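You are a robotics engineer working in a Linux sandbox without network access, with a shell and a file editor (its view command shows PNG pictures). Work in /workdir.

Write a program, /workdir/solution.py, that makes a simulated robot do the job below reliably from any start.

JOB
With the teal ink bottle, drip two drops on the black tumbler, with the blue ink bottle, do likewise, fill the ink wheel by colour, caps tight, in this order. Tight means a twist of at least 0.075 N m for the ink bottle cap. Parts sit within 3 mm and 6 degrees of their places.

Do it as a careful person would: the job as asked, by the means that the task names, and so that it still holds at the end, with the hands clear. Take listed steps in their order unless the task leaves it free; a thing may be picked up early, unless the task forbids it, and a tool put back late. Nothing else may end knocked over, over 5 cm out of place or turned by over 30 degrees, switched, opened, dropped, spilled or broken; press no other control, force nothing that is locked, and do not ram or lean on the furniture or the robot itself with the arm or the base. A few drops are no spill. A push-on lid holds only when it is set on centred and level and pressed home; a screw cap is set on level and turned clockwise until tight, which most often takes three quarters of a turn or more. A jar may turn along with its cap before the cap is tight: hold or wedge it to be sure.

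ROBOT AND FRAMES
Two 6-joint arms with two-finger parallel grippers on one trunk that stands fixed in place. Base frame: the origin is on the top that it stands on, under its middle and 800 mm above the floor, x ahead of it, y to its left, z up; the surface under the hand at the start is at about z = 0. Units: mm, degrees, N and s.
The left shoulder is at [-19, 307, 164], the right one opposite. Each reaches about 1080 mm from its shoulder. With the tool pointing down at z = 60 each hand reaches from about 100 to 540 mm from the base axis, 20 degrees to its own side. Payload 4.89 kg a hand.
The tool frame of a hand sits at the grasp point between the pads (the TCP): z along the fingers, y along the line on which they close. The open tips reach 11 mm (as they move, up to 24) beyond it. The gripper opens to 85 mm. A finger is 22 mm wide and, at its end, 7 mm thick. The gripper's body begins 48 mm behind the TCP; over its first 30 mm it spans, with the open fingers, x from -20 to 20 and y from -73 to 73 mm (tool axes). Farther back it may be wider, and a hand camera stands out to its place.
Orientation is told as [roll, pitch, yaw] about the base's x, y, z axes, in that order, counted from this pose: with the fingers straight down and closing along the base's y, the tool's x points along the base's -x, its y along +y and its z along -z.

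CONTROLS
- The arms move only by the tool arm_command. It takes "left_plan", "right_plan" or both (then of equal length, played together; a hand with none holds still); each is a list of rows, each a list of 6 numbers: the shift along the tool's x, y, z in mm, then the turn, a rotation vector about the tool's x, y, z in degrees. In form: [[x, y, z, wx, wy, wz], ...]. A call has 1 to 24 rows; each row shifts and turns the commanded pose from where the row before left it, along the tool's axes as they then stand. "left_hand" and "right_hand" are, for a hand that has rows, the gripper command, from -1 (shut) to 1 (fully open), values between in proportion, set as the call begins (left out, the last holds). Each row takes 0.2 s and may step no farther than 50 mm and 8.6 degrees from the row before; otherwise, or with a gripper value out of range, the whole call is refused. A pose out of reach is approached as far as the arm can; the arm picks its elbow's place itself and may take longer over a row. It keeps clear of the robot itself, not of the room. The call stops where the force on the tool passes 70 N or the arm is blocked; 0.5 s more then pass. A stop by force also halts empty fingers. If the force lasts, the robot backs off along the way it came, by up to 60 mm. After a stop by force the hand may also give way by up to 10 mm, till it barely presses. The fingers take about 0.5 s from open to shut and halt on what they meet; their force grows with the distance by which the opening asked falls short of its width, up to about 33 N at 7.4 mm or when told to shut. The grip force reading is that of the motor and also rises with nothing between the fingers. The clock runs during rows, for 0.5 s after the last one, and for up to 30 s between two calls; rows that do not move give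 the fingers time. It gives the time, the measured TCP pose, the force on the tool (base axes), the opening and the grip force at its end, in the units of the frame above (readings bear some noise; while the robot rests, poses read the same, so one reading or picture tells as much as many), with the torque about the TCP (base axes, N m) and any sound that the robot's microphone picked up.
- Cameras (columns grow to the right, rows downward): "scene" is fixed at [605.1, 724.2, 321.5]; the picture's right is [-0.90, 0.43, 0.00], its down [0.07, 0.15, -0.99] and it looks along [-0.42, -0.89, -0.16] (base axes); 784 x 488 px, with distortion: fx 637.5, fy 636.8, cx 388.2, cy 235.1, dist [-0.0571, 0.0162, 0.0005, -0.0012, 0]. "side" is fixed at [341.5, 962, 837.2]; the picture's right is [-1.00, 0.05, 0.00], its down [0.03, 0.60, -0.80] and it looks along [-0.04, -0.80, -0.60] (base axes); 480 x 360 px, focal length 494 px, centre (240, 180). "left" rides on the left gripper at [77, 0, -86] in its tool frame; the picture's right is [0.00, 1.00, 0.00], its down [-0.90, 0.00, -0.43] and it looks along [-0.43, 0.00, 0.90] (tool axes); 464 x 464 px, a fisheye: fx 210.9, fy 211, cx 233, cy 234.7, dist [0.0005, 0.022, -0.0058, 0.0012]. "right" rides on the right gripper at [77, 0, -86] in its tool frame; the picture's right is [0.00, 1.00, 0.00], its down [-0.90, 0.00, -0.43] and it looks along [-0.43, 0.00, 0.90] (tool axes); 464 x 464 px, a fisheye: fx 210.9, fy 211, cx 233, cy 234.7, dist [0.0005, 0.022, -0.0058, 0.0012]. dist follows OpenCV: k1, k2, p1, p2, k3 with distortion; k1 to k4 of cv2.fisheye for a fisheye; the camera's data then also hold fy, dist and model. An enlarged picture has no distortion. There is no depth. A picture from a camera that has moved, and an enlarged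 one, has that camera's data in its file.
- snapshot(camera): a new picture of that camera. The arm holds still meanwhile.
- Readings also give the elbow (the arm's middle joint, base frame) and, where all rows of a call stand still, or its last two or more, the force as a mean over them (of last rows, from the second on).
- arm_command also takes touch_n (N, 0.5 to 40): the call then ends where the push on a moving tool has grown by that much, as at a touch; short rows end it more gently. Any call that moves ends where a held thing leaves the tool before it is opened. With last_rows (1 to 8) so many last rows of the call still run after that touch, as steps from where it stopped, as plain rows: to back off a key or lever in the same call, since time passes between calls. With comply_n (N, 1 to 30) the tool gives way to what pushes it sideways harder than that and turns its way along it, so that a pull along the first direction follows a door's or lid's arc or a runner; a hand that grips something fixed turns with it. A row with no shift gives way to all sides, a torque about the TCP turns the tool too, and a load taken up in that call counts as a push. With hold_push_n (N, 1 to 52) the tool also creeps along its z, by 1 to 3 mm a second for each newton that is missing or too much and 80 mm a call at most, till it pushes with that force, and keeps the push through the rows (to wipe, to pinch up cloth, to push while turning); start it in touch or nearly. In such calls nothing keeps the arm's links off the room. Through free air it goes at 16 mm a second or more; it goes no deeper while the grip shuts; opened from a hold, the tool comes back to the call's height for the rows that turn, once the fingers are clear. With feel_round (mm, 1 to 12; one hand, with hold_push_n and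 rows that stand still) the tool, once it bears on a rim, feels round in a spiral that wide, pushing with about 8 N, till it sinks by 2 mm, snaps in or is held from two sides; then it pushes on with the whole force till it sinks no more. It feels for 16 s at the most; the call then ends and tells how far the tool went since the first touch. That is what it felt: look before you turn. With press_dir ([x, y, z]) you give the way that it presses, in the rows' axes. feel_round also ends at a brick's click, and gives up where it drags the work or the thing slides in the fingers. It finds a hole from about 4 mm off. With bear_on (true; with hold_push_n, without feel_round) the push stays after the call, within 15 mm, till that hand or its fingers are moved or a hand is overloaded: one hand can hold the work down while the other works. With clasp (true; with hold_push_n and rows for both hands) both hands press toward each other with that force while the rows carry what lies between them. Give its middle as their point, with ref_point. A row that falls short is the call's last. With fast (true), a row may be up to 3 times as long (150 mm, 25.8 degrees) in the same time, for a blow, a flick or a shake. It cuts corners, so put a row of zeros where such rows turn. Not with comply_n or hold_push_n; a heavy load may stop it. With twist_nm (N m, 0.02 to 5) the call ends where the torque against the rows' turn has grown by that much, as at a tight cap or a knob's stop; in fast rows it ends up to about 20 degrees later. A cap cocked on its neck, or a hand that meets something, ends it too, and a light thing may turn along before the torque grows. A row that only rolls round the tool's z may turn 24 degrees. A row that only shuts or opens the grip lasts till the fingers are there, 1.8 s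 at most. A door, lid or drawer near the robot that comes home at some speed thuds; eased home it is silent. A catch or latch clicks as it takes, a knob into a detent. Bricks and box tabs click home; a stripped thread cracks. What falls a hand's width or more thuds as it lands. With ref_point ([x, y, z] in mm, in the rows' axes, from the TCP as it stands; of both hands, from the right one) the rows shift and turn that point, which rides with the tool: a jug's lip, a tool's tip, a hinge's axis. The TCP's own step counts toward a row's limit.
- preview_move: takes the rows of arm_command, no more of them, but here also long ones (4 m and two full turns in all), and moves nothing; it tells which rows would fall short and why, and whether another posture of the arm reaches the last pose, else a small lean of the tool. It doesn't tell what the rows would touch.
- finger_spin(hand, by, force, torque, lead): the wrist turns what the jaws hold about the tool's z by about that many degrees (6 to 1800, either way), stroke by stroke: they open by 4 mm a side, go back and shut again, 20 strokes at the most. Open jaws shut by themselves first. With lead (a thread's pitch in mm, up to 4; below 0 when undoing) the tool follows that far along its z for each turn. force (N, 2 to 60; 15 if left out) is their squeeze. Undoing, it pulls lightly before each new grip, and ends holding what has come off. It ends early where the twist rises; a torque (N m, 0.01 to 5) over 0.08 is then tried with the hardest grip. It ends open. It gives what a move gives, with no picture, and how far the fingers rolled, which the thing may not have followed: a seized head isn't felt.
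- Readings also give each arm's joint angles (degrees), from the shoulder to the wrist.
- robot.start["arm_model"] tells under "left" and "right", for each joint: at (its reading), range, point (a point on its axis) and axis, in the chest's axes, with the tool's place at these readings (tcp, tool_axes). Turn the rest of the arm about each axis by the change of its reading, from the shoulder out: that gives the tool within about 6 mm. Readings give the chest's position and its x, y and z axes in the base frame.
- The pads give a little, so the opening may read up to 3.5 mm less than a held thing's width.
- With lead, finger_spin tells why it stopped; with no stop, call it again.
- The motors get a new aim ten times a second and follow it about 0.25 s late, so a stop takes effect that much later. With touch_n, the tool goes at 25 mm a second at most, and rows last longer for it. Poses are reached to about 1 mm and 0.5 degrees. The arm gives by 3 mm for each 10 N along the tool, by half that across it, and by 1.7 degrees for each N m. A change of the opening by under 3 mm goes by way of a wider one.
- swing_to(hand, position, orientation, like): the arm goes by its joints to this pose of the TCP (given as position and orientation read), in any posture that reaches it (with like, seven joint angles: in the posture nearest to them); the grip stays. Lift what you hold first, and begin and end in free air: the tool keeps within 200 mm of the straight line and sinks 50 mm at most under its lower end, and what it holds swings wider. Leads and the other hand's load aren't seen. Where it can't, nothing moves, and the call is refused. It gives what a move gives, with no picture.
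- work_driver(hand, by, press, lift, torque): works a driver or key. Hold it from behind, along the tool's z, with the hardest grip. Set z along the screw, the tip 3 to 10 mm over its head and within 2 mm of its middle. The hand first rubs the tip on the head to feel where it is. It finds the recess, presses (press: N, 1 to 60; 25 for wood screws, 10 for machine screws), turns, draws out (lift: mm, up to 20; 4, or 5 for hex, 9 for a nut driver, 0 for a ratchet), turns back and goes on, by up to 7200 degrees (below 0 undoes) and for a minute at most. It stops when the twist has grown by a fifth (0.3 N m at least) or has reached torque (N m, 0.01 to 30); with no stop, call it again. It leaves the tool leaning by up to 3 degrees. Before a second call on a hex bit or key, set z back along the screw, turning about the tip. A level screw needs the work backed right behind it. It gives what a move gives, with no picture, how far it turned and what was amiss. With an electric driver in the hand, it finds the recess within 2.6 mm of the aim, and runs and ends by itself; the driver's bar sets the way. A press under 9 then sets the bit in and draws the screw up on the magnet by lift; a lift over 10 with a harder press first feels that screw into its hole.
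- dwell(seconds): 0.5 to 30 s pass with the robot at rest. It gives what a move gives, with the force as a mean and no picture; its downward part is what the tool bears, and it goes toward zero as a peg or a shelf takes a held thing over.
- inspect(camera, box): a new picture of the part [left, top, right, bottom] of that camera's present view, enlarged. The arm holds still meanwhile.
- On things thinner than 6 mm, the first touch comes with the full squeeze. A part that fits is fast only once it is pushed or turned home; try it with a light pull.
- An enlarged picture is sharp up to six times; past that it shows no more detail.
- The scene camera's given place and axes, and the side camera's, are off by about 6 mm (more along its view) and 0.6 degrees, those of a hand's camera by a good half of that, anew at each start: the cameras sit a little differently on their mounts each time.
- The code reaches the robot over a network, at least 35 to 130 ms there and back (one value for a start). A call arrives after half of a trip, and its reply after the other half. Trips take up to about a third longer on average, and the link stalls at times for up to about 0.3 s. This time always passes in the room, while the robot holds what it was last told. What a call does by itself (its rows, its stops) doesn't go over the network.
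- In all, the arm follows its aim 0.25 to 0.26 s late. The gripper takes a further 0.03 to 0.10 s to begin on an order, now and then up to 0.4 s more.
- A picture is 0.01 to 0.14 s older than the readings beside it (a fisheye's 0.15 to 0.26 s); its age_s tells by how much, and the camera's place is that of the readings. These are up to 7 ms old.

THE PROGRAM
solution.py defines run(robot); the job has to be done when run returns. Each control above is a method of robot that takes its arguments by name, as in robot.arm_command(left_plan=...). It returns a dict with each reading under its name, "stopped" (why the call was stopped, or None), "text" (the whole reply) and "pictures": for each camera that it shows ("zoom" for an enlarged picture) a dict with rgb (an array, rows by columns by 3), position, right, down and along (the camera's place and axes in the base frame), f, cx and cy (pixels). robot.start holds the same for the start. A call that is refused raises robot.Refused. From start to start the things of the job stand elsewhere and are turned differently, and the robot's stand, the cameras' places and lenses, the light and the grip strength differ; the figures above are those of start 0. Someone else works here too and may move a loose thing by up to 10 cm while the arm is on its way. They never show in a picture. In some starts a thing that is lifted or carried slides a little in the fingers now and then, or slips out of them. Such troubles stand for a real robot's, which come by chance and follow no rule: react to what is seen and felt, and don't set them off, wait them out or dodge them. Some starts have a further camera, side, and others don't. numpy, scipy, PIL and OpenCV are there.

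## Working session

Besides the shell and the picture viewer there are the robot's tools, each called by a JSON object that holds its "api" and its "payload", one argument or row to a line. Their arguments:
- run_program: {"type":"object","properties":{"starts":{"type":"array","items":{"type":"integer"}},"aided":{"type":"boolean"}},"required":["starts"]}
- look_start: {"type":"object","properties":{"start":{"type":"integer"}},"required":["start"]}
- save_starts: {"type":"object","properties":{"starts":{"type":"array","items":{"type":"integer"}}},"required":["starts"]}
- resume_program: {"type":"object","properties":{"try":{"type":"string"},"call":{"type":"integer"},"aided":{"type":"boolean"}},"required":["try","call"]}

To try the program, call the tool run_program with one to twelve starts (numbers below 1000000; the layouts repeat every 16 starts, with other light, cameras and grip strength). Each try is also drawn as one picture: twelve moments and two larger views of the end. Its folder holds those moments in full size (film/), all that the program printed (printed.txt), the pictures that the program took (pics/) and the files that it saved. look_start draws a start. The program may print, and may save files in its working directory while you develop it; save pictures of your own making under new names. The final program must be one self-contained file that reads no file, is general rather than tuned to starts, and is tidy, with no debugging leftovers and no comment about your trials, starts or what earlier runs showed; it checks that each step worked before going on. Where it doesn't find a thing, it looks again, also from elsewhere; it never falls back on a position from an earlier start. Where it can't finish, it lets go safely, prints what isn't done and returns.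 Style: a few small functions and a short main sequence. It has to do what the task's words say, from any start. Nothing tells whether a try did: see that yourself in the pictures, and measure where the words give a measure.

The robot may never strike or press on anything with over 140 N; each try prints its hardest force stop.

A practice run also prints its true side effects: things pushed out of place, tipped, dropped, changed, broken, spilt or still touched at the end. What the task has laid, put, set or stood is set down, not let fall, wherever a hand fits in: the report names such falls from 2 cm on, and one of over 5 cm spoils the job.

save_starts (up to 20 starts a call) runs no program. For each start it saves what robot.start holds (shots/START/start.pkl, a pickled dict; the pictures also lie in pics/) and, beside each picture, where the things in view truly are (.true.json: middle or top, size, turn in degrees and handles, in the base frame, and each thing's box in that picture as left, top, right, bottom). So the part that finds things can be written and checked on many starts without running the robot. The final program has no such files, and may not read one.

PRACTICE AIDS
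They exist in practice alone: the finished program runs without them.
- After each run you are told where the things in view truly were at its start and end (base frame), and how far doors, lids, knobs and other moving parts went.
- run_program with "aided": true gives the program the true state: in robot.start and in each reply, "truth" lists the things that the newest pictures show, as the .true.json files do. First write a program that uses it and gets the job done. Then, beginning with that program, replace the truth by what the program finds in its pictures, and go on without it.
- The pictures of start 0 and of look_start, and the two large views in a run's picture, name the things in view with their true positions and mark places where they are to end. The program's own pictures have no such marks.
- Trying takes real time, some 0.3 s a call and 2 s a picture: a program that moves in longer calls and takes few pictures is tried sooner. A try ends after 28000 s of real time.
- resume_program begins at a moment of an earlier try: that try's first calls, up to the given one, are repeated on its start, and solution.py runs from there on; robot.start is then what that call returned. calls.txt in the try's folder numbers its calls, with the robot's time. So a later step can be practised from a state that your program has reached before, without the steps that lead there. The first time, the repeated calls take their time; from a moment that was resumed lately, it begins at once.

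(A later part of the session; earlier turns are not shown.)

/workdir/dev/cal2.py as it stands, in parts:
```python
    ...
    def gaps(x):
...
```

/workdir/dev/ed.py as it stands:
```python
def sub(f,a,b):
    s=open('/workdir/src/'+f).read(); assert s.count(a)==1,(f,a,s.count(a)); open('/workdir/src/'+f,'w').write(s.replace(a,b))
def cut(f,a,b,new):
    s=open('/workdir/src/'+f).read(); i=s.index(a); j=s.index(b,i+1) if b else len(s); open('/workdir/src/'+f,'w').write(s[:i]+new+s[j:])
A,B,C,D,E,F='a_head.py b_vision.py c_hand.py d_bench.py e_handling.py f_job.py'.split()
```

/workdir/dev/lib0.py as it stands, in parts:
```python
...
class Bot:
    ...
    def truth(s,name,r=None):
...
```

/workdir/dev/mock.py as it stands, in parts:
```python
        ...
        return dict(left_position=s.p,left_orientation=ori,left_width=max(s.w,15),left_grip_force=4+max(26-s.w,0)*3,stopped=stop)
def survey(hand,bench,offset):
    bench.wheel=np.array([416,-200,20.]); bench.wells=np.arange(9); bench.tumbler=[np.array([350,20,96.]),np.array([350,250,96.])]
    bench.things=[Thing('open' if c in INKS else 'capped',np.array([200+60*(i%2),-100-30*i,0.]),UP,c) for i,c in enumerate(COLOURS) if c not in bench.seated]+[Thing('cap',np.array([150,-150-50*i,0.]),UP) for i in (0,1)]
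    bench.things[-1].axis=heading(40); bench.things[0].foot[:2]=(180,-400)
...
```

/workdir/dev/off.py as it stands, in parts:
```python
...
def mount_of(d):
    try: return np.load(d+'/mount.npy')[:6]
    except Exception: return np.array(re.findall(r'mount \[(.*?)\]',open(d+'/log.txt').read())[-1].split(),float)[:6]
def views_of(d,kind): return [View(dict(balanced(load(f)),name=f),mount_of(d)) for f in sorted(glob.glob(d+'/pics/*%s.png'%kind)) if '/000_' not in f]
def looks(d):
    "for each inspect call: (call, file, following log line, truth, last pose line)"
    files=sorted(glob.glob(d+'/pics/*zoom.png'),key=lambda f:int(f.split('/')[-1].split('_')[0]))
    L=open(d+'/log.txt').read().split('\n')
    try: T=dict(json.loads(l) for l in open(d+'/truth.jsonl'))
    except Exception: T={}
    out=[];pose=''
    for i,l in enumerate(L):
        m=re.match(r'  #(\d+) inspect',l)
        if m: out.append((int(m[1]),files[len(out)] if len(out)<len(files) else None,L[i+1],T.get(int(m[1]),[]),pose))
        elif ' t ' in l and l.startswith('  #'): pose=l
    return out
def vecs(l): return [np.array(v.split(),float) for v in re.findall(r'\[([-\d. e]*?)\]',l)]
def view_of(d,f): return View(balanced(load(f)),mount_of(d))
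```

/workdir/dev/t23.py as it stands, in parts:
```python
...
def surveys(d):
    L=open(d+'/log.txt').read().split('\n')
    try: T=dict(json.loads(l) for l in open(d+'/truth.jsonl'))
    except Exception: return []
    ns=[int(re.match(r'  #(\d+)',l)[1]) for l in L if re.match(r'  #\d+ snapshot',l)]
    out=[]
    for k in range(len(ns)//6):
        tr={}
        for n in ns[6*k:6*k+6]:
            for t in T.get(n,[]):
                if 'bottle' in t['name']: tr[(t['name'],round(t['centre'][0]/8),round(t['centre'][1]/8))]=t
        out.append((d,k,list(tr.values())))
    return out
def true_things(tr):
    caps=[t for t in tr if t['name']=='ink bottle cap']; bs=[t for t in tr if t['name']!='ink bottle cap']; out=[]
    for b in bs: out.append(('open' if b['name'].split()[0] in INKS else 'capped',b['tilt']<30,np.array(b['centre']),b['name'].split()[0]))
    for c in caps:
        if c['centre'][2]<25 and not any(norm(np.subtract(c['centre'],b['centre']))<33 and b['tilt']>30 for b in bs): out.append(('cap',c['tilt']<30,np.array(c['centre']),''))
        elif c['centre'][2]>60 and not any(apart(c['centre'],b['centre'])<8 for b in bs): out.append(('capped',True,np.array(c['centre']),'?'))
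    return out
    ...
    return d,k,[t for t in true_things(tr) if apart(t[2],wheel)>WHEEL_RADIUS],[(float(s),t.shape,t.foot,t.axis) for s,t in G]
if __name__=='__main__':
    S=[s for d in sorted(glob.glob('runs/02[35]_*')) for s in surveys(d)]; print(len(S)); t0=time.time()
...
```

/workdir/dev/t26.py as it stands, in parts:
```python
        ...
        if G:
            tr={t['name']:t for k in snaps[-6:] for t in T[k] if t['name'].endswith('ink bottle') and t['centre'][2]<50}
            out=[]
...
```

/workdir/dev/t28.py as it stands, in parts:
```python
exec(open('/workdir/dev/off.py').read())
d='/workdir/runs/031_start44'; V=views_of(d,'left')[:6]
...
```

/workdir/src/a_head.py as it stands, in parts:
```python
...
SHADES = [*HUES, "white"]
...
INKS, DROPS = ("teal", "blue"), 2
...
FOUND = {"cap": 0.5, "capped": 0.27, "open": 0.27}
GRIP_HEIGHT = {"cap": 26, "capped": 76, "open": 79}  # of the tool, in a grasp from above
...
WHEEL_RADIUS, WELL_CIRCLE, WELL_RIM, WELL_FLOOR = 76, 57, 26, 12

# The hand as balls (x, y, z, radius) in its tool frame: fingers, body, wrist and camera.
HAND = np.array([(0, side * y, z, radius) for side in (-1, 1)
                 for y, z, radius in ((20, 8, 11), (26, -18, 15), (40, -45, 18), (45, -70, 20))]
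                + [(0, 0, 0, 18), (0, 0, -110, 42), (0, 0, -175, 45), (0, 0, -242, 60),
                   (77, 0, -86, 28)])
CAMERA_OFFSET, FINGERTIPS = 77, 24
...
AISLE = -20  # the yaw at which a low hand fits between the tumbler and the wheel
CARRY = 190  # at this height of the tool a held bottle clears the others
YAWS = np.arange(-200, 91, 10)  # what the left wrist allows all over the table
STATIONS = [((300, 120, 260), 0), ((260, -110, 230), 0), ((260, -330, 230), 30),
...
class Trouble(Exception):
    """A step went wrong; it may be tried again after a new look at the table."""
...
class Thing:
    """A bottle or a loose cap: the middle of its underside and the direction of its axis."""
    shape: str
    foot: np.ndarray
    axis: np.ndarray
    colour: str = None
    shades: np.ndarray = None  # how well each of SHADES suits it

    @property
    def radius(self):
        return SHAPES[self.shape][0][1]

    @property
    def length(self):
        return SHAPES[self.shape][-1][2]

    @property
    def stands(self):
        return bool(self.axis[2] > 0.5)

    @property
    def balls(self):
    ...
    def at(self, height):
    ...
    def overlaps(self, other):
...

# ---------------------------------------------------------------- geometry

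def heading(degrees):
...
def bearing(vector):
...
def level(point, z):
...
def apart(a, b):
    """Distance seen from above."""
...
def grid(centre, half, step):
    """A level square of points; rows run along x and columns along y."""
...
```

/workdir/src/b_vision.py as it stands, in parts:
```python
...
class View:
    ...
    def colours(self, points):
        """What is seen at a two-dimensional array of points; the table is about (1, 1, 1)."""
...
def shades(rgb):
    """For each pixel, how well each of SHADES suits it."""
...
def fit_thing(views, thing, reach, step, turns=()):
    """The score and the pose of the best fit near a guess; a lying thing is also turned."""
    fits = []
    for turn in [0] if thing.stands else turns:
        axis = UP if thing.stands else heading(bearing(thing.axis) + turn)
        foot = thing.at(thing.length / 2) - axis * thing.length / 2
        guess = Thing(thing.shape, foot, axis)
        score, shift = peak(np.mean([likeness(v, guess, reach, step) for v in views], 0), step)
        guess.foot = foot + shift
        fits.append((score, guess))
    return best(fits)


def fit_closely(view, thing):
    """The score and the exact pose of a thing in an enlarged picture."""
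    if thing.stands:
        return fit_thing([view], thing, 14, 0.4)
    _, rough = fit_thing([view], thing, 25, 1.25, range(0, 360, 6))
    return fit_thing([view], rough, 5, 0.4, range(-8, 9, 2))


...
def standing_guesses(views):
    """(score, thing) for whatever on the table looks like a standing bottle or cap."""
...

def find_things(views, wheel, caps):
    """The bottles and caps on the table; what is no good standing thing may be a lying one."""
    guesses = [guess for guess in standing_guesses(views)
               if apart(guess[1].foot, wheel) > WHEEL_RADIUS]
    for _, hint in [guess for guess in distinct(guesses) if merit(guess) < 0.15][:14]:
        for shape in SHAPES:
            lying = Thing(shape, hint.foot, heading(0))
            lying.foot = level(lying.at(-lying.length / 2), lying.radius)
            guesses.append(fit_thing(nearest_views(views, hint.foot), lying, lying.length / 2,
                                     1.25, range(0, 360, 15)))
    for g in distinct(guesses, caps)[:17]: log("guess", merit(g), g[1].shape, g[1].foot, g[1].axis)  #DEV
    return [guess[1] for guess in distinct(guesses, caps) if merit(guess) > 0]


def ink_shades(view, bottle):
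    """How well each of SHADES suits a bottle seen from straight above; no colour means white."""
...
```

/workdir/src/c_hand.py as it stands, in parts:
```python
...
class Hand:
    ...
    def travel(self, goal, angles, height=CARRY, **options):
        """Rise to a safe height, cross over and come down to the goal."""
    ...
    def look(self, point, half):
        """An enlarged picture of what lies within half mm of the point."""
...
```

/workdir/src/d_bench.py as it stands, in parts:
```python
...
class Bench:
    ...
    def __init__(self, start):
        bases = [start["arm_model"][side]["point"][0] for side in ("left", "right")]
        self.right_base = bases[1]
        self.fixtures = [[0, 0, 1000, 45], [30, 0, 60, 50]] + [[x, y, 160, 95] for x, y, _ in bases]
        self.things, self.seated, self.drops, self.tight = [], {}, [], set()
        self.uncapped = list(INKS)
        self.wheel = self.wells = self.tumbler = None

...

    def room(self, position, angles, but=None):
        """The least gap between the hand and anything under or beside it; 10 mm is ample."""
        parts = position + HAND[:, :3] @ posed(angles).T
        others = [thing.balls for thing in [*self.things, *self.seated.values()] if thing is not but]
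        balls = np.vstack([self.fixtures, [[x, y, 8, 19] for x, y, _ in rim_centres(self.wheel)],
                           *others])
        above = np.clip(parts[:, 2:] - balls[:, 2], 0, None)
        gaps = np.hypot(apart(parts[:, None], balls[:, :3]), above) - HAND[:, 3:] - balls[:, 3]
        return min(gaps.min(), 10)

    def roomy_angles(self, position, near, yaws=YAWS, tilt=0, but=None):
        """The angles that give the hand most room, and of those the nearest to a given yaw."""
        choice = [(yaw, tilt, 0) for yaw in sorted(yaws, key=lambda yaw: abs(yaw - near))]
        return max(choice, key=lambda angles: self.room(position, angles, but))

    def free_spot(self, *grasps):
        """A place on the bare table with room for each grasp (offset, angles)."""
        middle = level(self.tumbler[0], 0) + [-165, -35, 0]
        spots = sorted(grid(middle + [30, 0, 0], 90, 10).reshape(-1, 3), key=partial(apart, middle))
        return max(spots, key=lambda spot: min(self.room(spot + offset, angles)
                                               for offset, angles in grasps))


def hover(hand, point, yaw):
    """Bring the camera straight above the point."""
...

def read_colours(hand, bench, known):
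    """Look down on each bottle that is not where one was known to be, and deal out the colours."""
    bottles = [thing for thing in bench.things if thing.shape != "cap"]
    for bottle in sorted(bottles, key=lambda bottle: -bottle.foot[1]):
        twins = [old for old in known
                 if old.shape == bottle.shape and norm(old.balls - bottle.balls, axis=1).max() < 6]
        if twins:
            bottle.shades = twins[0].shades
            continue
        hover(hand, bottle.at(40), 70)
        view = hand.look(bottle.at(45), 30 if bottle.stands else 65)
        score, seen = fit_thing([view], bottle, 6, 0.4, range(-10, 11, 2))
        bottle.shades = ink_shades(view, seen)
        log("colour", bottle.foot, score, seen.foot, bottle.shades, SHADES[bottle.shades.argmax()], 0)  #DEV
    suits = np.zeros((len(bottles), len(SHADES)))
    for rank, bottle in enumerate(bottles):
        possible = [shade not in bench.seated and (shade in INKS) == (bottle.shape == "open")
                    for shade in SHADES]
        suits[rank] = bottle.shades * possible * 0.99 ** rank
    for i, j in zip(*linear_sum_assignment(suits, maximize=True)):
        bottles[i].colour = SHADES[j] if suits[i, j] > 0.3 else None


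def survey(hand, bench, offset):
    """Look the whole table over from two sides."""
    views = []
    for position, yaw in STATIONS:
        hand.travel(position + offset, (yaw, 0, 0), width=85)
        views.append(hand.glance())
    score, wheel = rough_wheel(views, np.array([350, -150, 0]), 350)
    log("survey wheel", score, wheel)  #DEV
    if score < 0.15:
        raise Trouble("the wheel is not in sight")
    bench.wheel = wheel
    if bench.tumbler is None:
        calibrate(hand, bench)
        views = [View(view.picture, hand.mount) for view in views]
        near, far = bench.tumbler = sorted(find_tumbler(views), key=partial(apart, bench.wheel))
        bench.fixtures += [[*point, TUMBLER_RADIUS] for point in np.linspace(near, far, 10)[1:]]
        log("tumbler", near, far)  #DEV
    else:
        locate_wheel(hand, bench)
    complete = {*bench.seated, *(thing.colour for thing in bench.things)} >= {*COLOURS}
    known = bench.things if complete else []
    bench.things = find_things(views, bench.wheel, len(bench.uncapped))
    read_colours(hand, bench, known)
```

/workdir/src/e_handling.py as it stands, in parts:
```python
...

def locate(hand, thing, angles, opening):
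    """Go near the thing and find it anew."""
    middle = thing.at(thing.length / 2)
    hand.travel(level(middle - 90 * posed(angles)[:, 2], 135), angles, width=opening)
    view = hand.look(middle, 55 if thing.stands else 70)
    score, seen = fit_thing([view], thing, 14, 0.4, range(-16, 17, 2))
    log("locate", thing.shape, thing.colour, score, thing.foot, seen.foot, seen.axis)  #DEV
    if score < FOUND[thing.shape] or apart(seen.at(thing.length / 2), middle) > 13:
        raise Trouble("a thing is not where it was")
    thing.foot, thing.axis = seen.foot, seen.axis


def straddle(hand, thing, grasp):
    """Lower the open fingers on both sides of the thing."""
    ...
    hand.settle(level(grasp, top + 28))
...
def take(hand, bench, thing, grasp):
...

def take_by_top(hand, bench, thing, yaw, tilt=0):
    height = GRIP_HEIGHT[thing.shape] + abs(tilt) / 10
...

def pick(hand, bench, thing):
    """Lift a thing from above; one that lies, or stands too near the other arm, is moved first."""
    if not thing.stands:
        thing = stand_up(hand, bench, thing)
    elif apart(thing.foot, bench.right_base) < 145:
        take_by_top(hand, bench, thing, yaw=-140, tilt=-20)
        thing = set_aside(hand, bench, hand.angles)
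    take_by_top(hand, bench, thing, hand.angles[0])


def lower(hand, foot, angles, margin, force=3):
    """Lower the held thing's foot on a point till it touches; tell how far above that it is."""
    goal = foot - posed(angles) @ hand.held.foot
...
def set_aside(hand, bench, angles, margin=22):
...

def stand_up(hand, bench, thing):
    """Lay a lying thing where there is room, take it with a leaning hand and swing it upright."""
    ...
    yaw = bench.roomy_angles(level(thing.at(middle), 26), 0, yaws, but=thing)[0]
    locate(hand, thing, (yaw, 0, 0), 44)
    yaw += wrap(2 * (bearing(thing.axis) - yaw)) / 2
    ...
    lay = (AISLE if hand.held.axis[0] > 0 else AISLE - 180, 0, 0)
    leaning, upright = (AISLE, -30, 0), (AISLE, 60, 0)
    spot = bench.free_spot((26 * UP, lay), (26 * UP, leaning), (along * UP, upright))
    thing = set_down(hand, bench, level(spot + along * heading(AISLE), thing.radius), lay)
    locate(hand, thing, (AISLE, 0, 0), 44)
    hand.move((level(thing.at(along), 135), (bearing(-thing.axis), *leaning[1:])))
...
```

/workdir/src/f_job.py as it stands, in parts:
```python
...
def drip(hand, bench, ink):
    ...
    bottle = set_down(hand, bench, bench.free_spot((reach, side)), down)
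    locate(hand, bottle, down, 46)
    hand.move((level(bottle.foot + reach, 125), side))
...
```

View /workdir/view/a.png

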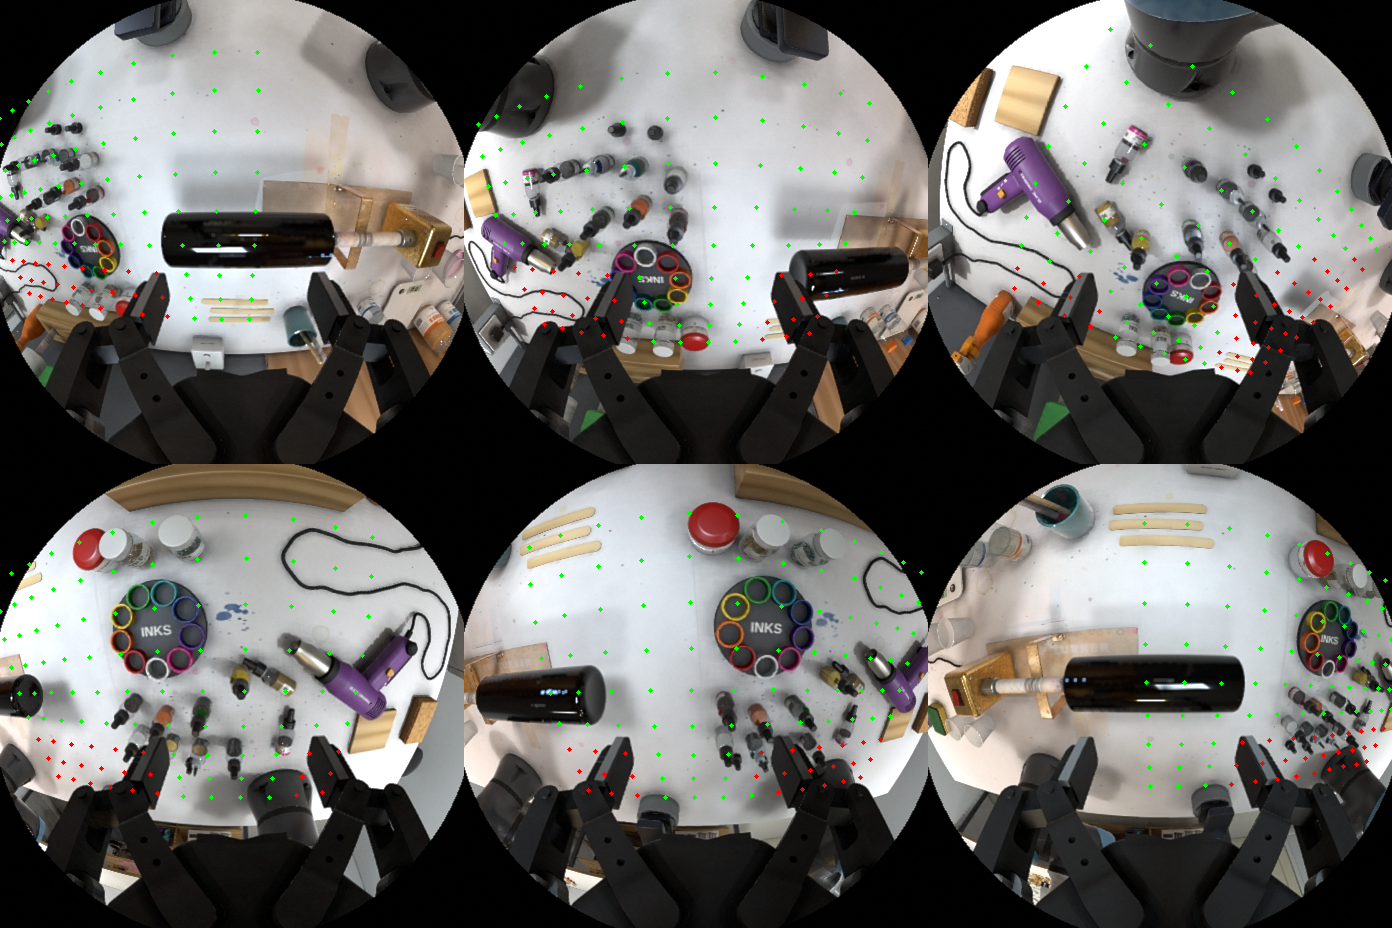

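```bash
cd /workdir && python3 - <<'E'
exec(open('dev/ed.py').read())
cut(D,'def read_colours(','def survey(','''def examine(hand, guess):
    """Look down on what may be a bottle; return it with its shades, or None."""
    hover(hand, guess.at(40), 70)
    view = hand.look(guess.at(45), 35 if guess.stands else 80)
    suits = ink_shades(view, fit_closely(view, guess)[1])
    score, bottle = fit_closely(view, replace(guess, shape=shape_of(SHADES[suits.argmax()])))
    log("colour", guess.foot, score, bottle.foot, ink_shades(view, bottle), bottle.shape, 0)  #DEV
    return replace(bottle, shades=ink_shades(view, bottle)) if score > FOUND[bottle.shape] else None


def identify(hand, bench, guesses, known):
    """Examine each bottle that is not where one was known to be, and deal out the colours."""
    things = list(guesses)
    for i, guess in sorted(enumerate(guesses), key=lambda entry: -entry[1].foot[1]):
        twins = [old for old in known
                 if old.shape == guess.shape and norm(old.balls - guess.balls, axis=1).max() < 6]
        if guess.shape != "cap":
            things[i] = replace(guess, shades=twins[0].shades) if twins else examine(hand, guess)
    bench.things = [thing for thing in things if thing]
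    bottles = [thing for thing in bench.things if thing.shape != "cap"]
    suits = np.reshape([bottle.shades * 0.98 ** rank for rank, bottle in enumerate(bottles)],
                       (-1, len(SHADES))) * [shade not in bench.seated for shade in SHADES]
    for i, j in zip(*linear_sum_assignment(suits, maximize=True)):
        if suits[i, j] > 0.25:
            bottles[i].colour, bottles[i].shape = SHADES[j], shape_of(SHADES[j])


''')
sub(D,'''    known = bench.things if complete else []
    bench.things = find_things(views, bench.wheel, len(bench.uncapped))
    read_colours(hand, bench, known)
''','''    guesses = find_things(views, bench.wheel, len(bench.uncapped))
    identify(hand, bench, guesses, bench.things if complete else [])
''')
sub(A,'''# ---------------------------------------------------------------- geometry
''','''def shape_of(colour):
    return "open" if colour in INKS else "capped"


# ---------------------------------------------------------------- geometry
''')
sub(D,'''        """A place on the bare table with room for each grasp (offset, angles)."""
        middle = level(self.tumbler[0], 0) + [-165, -35, 0]
        spots = sorted(grid(middle + [30, 0, 0], 90, 10).reshape(-1, 3), key=partial(apart, middle))
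''','''        """A place off the tumbler's parchment with room for each grasp (offset, angles)."""
        middle = level(self.tumbler[0], 0) + [-190, -30, 0]
        spots = sorted(grid(middle, 120, 10)[9:17].reshape(-1, 3), key=partial(apart, middle))
''')
cut(E,'def locate(','def straddle(','''def locate(hand, thing):
    """Find the thing anew, from where the hand is."""
    view = hand.look(thing.at(thing.length / 2), 55 if thing.stands else 75)
    score, seen = fit_closely(view, thing)
    log("locate", thing.shape, thing.colour, score, thing.foot, seen.foot, seen.axis)  #DEV
    if score < FOUND[thing.shape] or norm(seen.balls - thing.balls, axis=1).max() > (13 if thing.stands else 25):
        raise Trouble("a thing is not where it was")
    thing.foot, thing.axis = seen.foot, seen.axis


def approach(hand, thing, yaw, opening):
    hand.travel(level(thing.at(thing.length / 2), 135), (yaw, 0, 0), width=opening)
    locate(hand, thing)


''')
cut(E,'def take_by_top(','def lower(','''def pick(hand, bench, thing):
    """Lift a thing by its top; one that lies, or stands close to the other arm, is moved first."""
    if not thing.stands:
        thing = stand_up(hand, bench, thing)
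    elif apart(thing.foot, bench.right_base) < 145:
        thing = draw_out(hand, bench, thing)
    height = GRIP_HEIGHT[thing.shape]
    approach(hand, thing, bench.roomy_angles(thing.at(height), hand.angles[0], but=thing)[0], 35)
    take(hand, bench, thing, thing.at(height))


''')
sub(E,'''def stand_up(''','''def draw_out(hand, bench, thing):
    """Take a thing with a hand that leans away from the other arm, and stand it in the open."""
    height, away = GRIP_HEIGHT[thing.shape] + 2, bearing(thing.foot - bench.right_base)
    hover(hand, thing.foot, 0)
    locate(hand, thing)
    angles = bench.roomy_angles(thing.at(height), away - 180, tilt=-20, but=thing)
    hand.travel(level(thing.foot, 135), angles, width=35)
    take(hand, bench, thing, thing.at(height))
    return set_aside(hand, bench, angles)


def stand_up(''')
sub(E,"locate(hand, thing, (yaw, 0, 0), 44)","approach(hand, thing, yaw, 44)")
sub(E,"locate(hand, thing, (AISLE, 0, 0), 44)","approach(hand, thing, AISLE, 44)")
sub(F,"locate(hand, bottle, down, 46)","approach(hand, bottle, AISLE, 46)")
E
cat > dev/t29.py <<'E'
exec(open('/workdir/dev/off.py').read())
from multiprocessing import Pool
cv2.setNumThreads(1)
def log(*a):
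    if a[0]=='guess': G.append((round(float(a[1]),2),Thing(*a[2:])))
def job(a):
    global G; G=[]
    d,k,snaps=a; T=dict(json.loads(l) for l in open(d+'/truth.jsonl'))
    wheel=np.array(re.findall(r'mount \[(.*?)\]',open(d+'/log.txt').read())[-1].split(),float)[6:]
    tr={t['name']:t for n in snaps for t in T[n] if t['name'].endswith('ink bottle') and t['centre'][2]<50}
    caps={tuple(np.round(t['centre'],-1)):t for n in snaps for t in T[n] if t['name']=='ink bottle cap' and t['centre'][2]<20 and not any(norm(np.subtract(t['centre'],b['centre']))<33 and b['tilt']>30 for b in tr.values())}
    find_things(views_of(d,'left')[6*k:6*k+6],wheel,2); out=[]; used=set()
    for t in [*tr.values(),*caps.values()]:
        name=t['name']; near=[(s,x) for s,x in G if apart(x.at(x.length/2),t['centre'])<(15 if t['tilt']<30 else 45)]; used|={x for s,x in near}
        g=[(s,x.shape,x.stands,round(float(apart(x.at(x.length/2),t['centre'])))) for s,x in near]
        want=('cap' if name.endswith('cap') else shape_of(name.split()[0]),t['tilt']<30)
        if not g or g[0][1:3]!=want or g[0][0]<0.06: out.append((name.split()[0],t['tilt'],g[:1]))
    return '%s %d %s false %s'%(d[5:],k,out,' '.join('%s%s%.2f@%d,%d'%(x.shape,'|' if x.stands else '_',s,*x.foot[:2]) for s,x in G if s>0 and x not in used and s<0.15))
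if __name__=='__main__':
    S=[]
    for d in sorted(glob.glob('runs/'+sys.argv[1])):
        ns=[int(re.match(r'  #(\d+)',l)[1]) for l in open(d+'/log.txt') if re.match(r'  #\d+ snapshot',l)]
        S+=[(d,k,ns[6*k:6*k+6]) for k in range(min(len(ns)//6,3))]
    with Pool() as p: print('\n'.join(p.map(job,S)))
E
timeout 570 python3 dev/t29.py '031_*'
```

```text
031_start39 0 [] false open|0.11@490,-508 capped|0.08@208,-240 open_0.08@478,-396 open|0.04@347,-443 open_0.03@560,-394
031_start39 1 [('purple', 0, [(0.22, 'open', True, 3)])] false open_0.07@480,-516 open|0.04@346,-442 open|0.01@178,-540
031_start39 2 [] false open|0.08@477,-421 open|0.06@393,-391 open|0.05@488,-510 open_0.04@560,-402 open_0.01@321,-492 capped|0.01@496,-535
031_start43 0 [] false open|0.11@493,-520 open|0.08@476,-421 open|0.05@346,-445 open_0.05@560,-397 open|0.05@472,-400
031_start43 1 [] false open|0.11@486,-506 open_0.06@477,-397 open|0.06@178,-540 open|0.05@346,-445 open_0.03@560,-396 capped|0.02@492,-526
031_start44 0 [('ink', 91, [(0.2, 'capped', True, 25)])] false open_0.07@502,-376 open|0.07@487,-501 open|0.06@182,-540 open|0.04@475,-396 open|0.03@347,-445
031_start44 1 [] false open|0.08@483,-495 open|0.06@178,-540 open_0.06@501,-378 open|0.05@347,-443 open|0.03@472,-397
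031_start44 2 [] false open_0.07@479,-394 open|0.06@490,-511 open_0.03@562,-401 open|0.02@396,-388 open|0.02@347,-445
031_start45 0 [] false open|0.06@478,-421 open_0.04@561,-399 open_0.04@505,-587 open|0.04@475,-398 open|0.01@347,-445
031_start45 1 [('green', 91, [(0.08, 'open', False, 18)])] false open_0.07@478,-397 open_0.06@511,-606 open|0.05@178,-538 open_0.05@326,-485 open_0.01@560,-395
031_start45 2 [('green', 91, [(0.08, 'open', False, 7)])] false open_0.06@501,-377 open_0.04@320,-492 open_0.03@506,-587 open_0.02@561,-394
031_start46 0 [] false open|0.10@492,-516 open_0.07@477,-397 open|0.04@346,-443 capped|0.04@212,-226 open_0.02@560,-397
031_start47 0 [] false open|0.08@488,-512 open_0.07@477,-395 open|0.06@178,-540 open|0.05@205,-183 open|0.03@346,-443
031_start47 1 [] false open_0.06@480,-516 open|0.06@177,-537 open|0.05@346,-443 open_0.01@559,-394 open_0.01@173,-565
031_start47 2 [] false open_0.06@477,-396 open_0.05@559,-400 open|0.04@393,-390 open|0.02@492,-522
031_start48 0 [] false open_0.07@477,-347 open_0.06@505,-538 open|0.06@392,-343 open_0.02@178,-499 open_0.02@583,-536
031_start49 0 [] false open_0.07@481,-518 open|0.04@346,-443 open_0.03@560,-396 capped|0.01@183,-540
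031_start49 1 [] false open|0.09@485,-501 open_0.07@499,-377 open|0.05@346,-443 open|0.05@178,-538 capped|0.02@492,-525
031_start49 2 [] false open_0.07@481,-518 open|0.06@501,-540 open_0.04@561,-395 open_0.03@319,-493 open|0.03@473,-400
031_start51 0 [] false open|0.09@490,-511 open_0.07@479,-397 open|0.05@347,-443 open_0.04@562,-398 capped|0.03@496,-533
031_start58 0 [] false open_0.06@481,-515 open|0.06@347,-443 open_0.02@560,-401 open|0.02@472,-400 capped|0.01@185,-540
031_start58 1 [] false open_0.06@478,-396 open|0.06@346,-443 open|0.03@178,-540
031_start58 2 [] false open|0.08@476,-421 open|0.07@393,-390 open_0.04@560,-404 open|0.02@346,-445 capped|0.01@185,-521 open|0.01@491,-517
031_start59 0 [] false open|0.09@495,-521 open_0.06@478,-399 open_0.04@560,-398 open|0.04@178,-540 open|0.04@347,-445
031_start60 0 [('ink', 91, [(0.24, 'capped', True, 25)])] false open|0.07@346,-445 open_0.07@477,-399 open_0.06@509,-606 open_0.02@560,-398 open|0.02@178,-540
```

```bash
cd /workdir && python3 - <<'E'
exec(open('dev/ed.py').read())
sub(B,"fit_thing([view], thing, 14, 0.4)","fit_thing([view], thing, 18, 0.4)")
sub(B,'''def find_things(views, wheel, caps):''','''def find_things(views, possible, caps):''')
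sub(B,'''    guesses = [guess for guess in standing_guesses(views)
               if apart(guess[1].foot, wheel) > WHEEL_RADIUS]
''','''    guesses = [guess for guess in standing_guesses(views) if possible(guess[1].foot)]
''')
sub(A,'''YAWS = np''','''REACH = 885  # of the left wrist from the arm's base, seen from above
YAWS = np''')
sub(D,"self.right_base = bases[1]","self.left_base, self.right_base = np.array(bases)")
sub(D,'''    def room(self''','''    def workable(self, point):
        return apart(point, self.wheel) > WHEEL_RADIUS and apart(point, self.left_base) < REACH + 60

    def lean(self, point):
        """The bearing in which the wrist has to stand off a point, or None if it need not."""
        if apart(point, self.right_base) < 145:
            return bearing(point - self.right_base)
        return bearing(self.left_base - point) if apart(point, self.left_base) > REACH else None

    def room(self''')
sub(D,"return min(gaps.min(), 10)","return min(gaps.min(), REACH + 10 - apart(parts[-1], self.left_base), 10)")
sub(A,'''(0, 0, -110, 42), (0, 0, -175, 45), (0, 0, -242, 60),
                   (77, 0, -86, 28)])''','''(77, 0, -86, 28), (0, 0, -110, 42), (0, 0, -175, 45),
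                   (0, 0, -242, 60)])''')
sub(A,"fingers, body, wrist and camera","fingers, camera, body and wrist")
sub(D,'''yaws=YAWS, tilt=0, but=None):''','''yaws=YAWS, tilts=(0,), but=None):''')
sub(D,'''        choice = [(yaw, tilt, 0) for yaw in sorted(yaws, key=lambda yaw: abs(yaw - near))]
        return max(choice, key=lambda angles: self.room(position, angles, but))
''','''        yaws = sorted(yaws, key=lambda yaw: abs(yaw - near))
        return max([(yaw, tilt, 0) for tilt in tilts for yaw in yaws],
                   key=lambda angles: self.room(position, angles, but))
''')
cut(D,'def identify(','def survey(','''def identify(hand, guesses, known, wanted):
    """Examine the guesses, but for known bottles, till each wanted colour is seen."""
    bottles = []
    for guess in guesses:
        twins = [old for old in known
                 if old.shape == guess.shape and norm(old.balls - guess.balls, axis=1).max() < 6]
        bottle = replace(twins[0], colour=None) if twins else examine(hand, guess)
        if bottle and not any(bottle.overlaps(other) for other in bottles):
            bottles.append(bottle)
        if {SHADES[bottle.shades.argmax()] for bottle in bottles} >= wanted:
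            break
    suits = np.reshape([bottle.shades * 0.98 ** rank for rank, bottle in enumerate(bottles)],
                       (-1, len(SHADES))) * [shade in wanted for shade in SHADES]
    for i, j in zip(*linear_sum_assignment(suits, maximize=True)):
        if suits[i, j] > 0.25:
            bottles[i].colour, bottles[i].shape = SHADES[j], shape_of(SHADES[j])
    return bottles


''')
sub(D,'''    guesses = find_things(views, bench.wheel, len(bench.uncapped))
    identify(hand, bench, guesses, bench.things if complete else [])
''','''    guesses = find_things(views, bench.workable, len(bench.uncapped))
    caps = [guess for guess in guesses if guess.shape == "cap"]
    bench.things = caps + identify(hand, [guess for guess in guesses if guess not in caps],
                                   bench.things if complete else [], {*SHADES} - {*bench.seated})
''')
sub(D,"35 if guess.stands else 80","38 if guess.stands else 80")
sub(E,'''    view = hand.look(thing.at(thing.length / 2), 55 if thing.stands else 75)
    score, seen = fit_closely(view, thing)
''','''    score, seen = fit_closely(hand.look(thing.middle, 55 if thing.stands else 75), thing)
''')
sub(E,"norm(seen.balls - thing.balls, axis=1).max() > (13 if thing.stands else 25)","apart(seen.middle, thing.middle) > 17")
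sub(E,"level(thing.at(thing.length / 2), 135)","level(thing.middle, 135)")
sub(B,"foot = thing.at(thing.length / 2) - axis","foot = thing.middle - axis")
sub(A,'''    @property
    def balls(self):''','''    @property
    def middle(self):
        return self.at(self.length / 2)

    @property
    def balls(self):''')
sub(E,"elif apart(thing.foot, bench.right_base) < 145:","elif bench.lean(thing.foot) is not None:")
sub(E,"one that lies, or stands close to the other arm, is moved first","one that lies or is hard to reach is first stood in the open")
cut(E,'def draw_out(','    leaning, upright =','''def draw_out(hand, bench, thing):
    """Take a standing thing with a leaning hand, and set it down within easy reach."""
    hover(hand, thing.foot, 70)
    yaw = bench.lean(thing.foot) - 180
    locate(hand, thing)
    grasp = thing.at(GRIP_HEIGHT[thing.shape] + 2)
    angles = bench.roomy_angles(grasp, yaw, tilts=[-20], but=thing)
    hand.travel(level(grasp, 135), angles, width=35)
    take(hand, bench, thing, grasp)
    return set_aside(hand, bench, angles)


def take_lying(hand, bench, thing):
    """Lift a lying thing across its thickest part; return the hand's tilt."""
    hover(hand, thing.middle, 70)
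    locate(hand, thing)
    grasp = level(thing.at(7 if thing.shape == "cap" else 28), 26)
    yaws = [yaw for yaw in bearing(thing.axis) + np.array([-360, -180, 0, 180])
            if YAWS[0] <= yaw <= YAWS[-1]]
    angles = bench.roomy_angles(grasp, 0, yaws, tilts=(0, 20, -20), but=thing)
    hand.travel(level(grasp, 120), angles, width=2 * thing.radius + 14)
    take(hand, bench, thing, grasp)
    return angles[1]


def stand_up(hand, bench, thing):
    """Lay a lying thing where there is room, take it with a leaning hand and swing it upright."""
    along = 22 if thing.shape == "cap" else 35
    tilt = take_lying(hand, bench, thing)
    lay = (AISLE if hand.held.axis[0] > 0 else AISLE - 180, tilt, 0)
''')
E
cat > dev/t30.py <<'E'
exec(open('/workdir/dev/off.py').read())
from multiprocessing import Pool
cv2.setNumThreads(1)
def job(d):
    guesses={}; out=[]
    for l in open(d+'/log.txt'):
        if l.startswith('guess'): f,a=vecs(l); guesses[tuple(f)]=Thing(l.split()[2],f,a)
    for c,f,nxt,T,pose in [l for l in looks(d) if l[2].startswith('colour')][:20]:
        guess=guesses.get(tuple(vecs(nxt)[0]))
        if guess is None: continue
        view=view_of(d,f); suits=ink_shades(view,fit_closely(view,guess)[1])
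        score,b=fit_closely(view,replace(guess,shape=shape_of(SHADES[suits.argmax()]))); sh=ink_shades(view,b)
        t=[t for t in T if t['name'].endswith('ink bottle') and apart(t['centre'],guess.middle)<22]
        out.append((d[-2:],c,b.shape,b.stands,round(score,2),t[0]['name'].split()[0] if t else None,SHADES[sh.argmax()],round(float(apart(t[0]['centre'],b.at(43))),1) if t else tuple(map(int,b.foot[:2]))))
    return out
if __name__=='__main__':
    with Pool() as p: R=sum(p.map(job,sorted(glob.glob('runs/'+sys.argv[1]))),[])
    for shape in ('open','capped'):
        for up in (True,False):
            for true in (True,False):
                v=[r[4] for r in R if r[2:4]==(shape,up) and bool(r[5])==true]
                if v: print(shape,up,true,len(v),np.percentile(v,[0,5,50,95,100]))
    for r in R:
        if r[5] and (r[5]!=r[6] or r[7]>3) or not r[5] and r[4]>0.25: print(r)
E
timeout 570 python3 dev/t30.py '031_*'
```

```text
open True True 27 [0.55 0.56 0.61 0.65 0.67]
open False True 1 [0.48 0.48 0.48 0.48 0.48]
capped True True 105 [0.29 0.32 0.39 0.44 0.45]
capped True False 27 [0.18 0.18 0.19 0.44 0.45]
capped False True 4 [0.38 0.38 0.42 0.44 0.44]
capped False False 6 [0.27 0.27 0.28 0.44 0.44]
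('39', 43, 'capped', True, 0.43, None, 'gold', (299, -397))
('39', 294, 'capped', False, 0.28, None, 'purple', (318, -501))
('43', 45, 'capped', True, 0.43, None, 'gold', (298, -398))
('44', 294, 'capped', False, 0.44, None, 'gold', (321, -405))
('44', 318, 'capped', False, 0.43, None, 'gold', (321, -405))
('45', 46, 'capped', True, 0.45, None, 'gold', (299, -397))
('45', 256, 'capped', False, 0.38, 'green', 'green', 3.1)
('45', 308, 'capped', False, 0.28, None, 'purple', (319, -501))
('46', 43, 'capped', True, 0.44, None, 'gold', (298, -396))
('47', 45, 'capped', True, 0.42, None, 'gold', (298, -397))
('48', 44, 'capped', True, 0.43, None, 'gold', (298, -346))
('48', 48, 'capped', False, 0.28, None, 'purple', (317, -451))
('49', 45, 'capped', True, 0.42, None, 'gold', (298, -397))
('49', 296, 'capped', False, 0.27, None, 'purple', (315, -499))
('51', 46, 'capped', True, 0.43, None, 'gold', (299, -398))
('58', 43, 'capped', True, 0.42, None, 'gold', (299, -397))
('58', 136, 'capped', True, 0.43, None, 'gold', (299, -397))
('59', 39, 'capped', True, 0.37, 'purple', 'white', 1.3)
('59', 45, 'capped', True, 0.44, None, 'gold', (299, -398))
```

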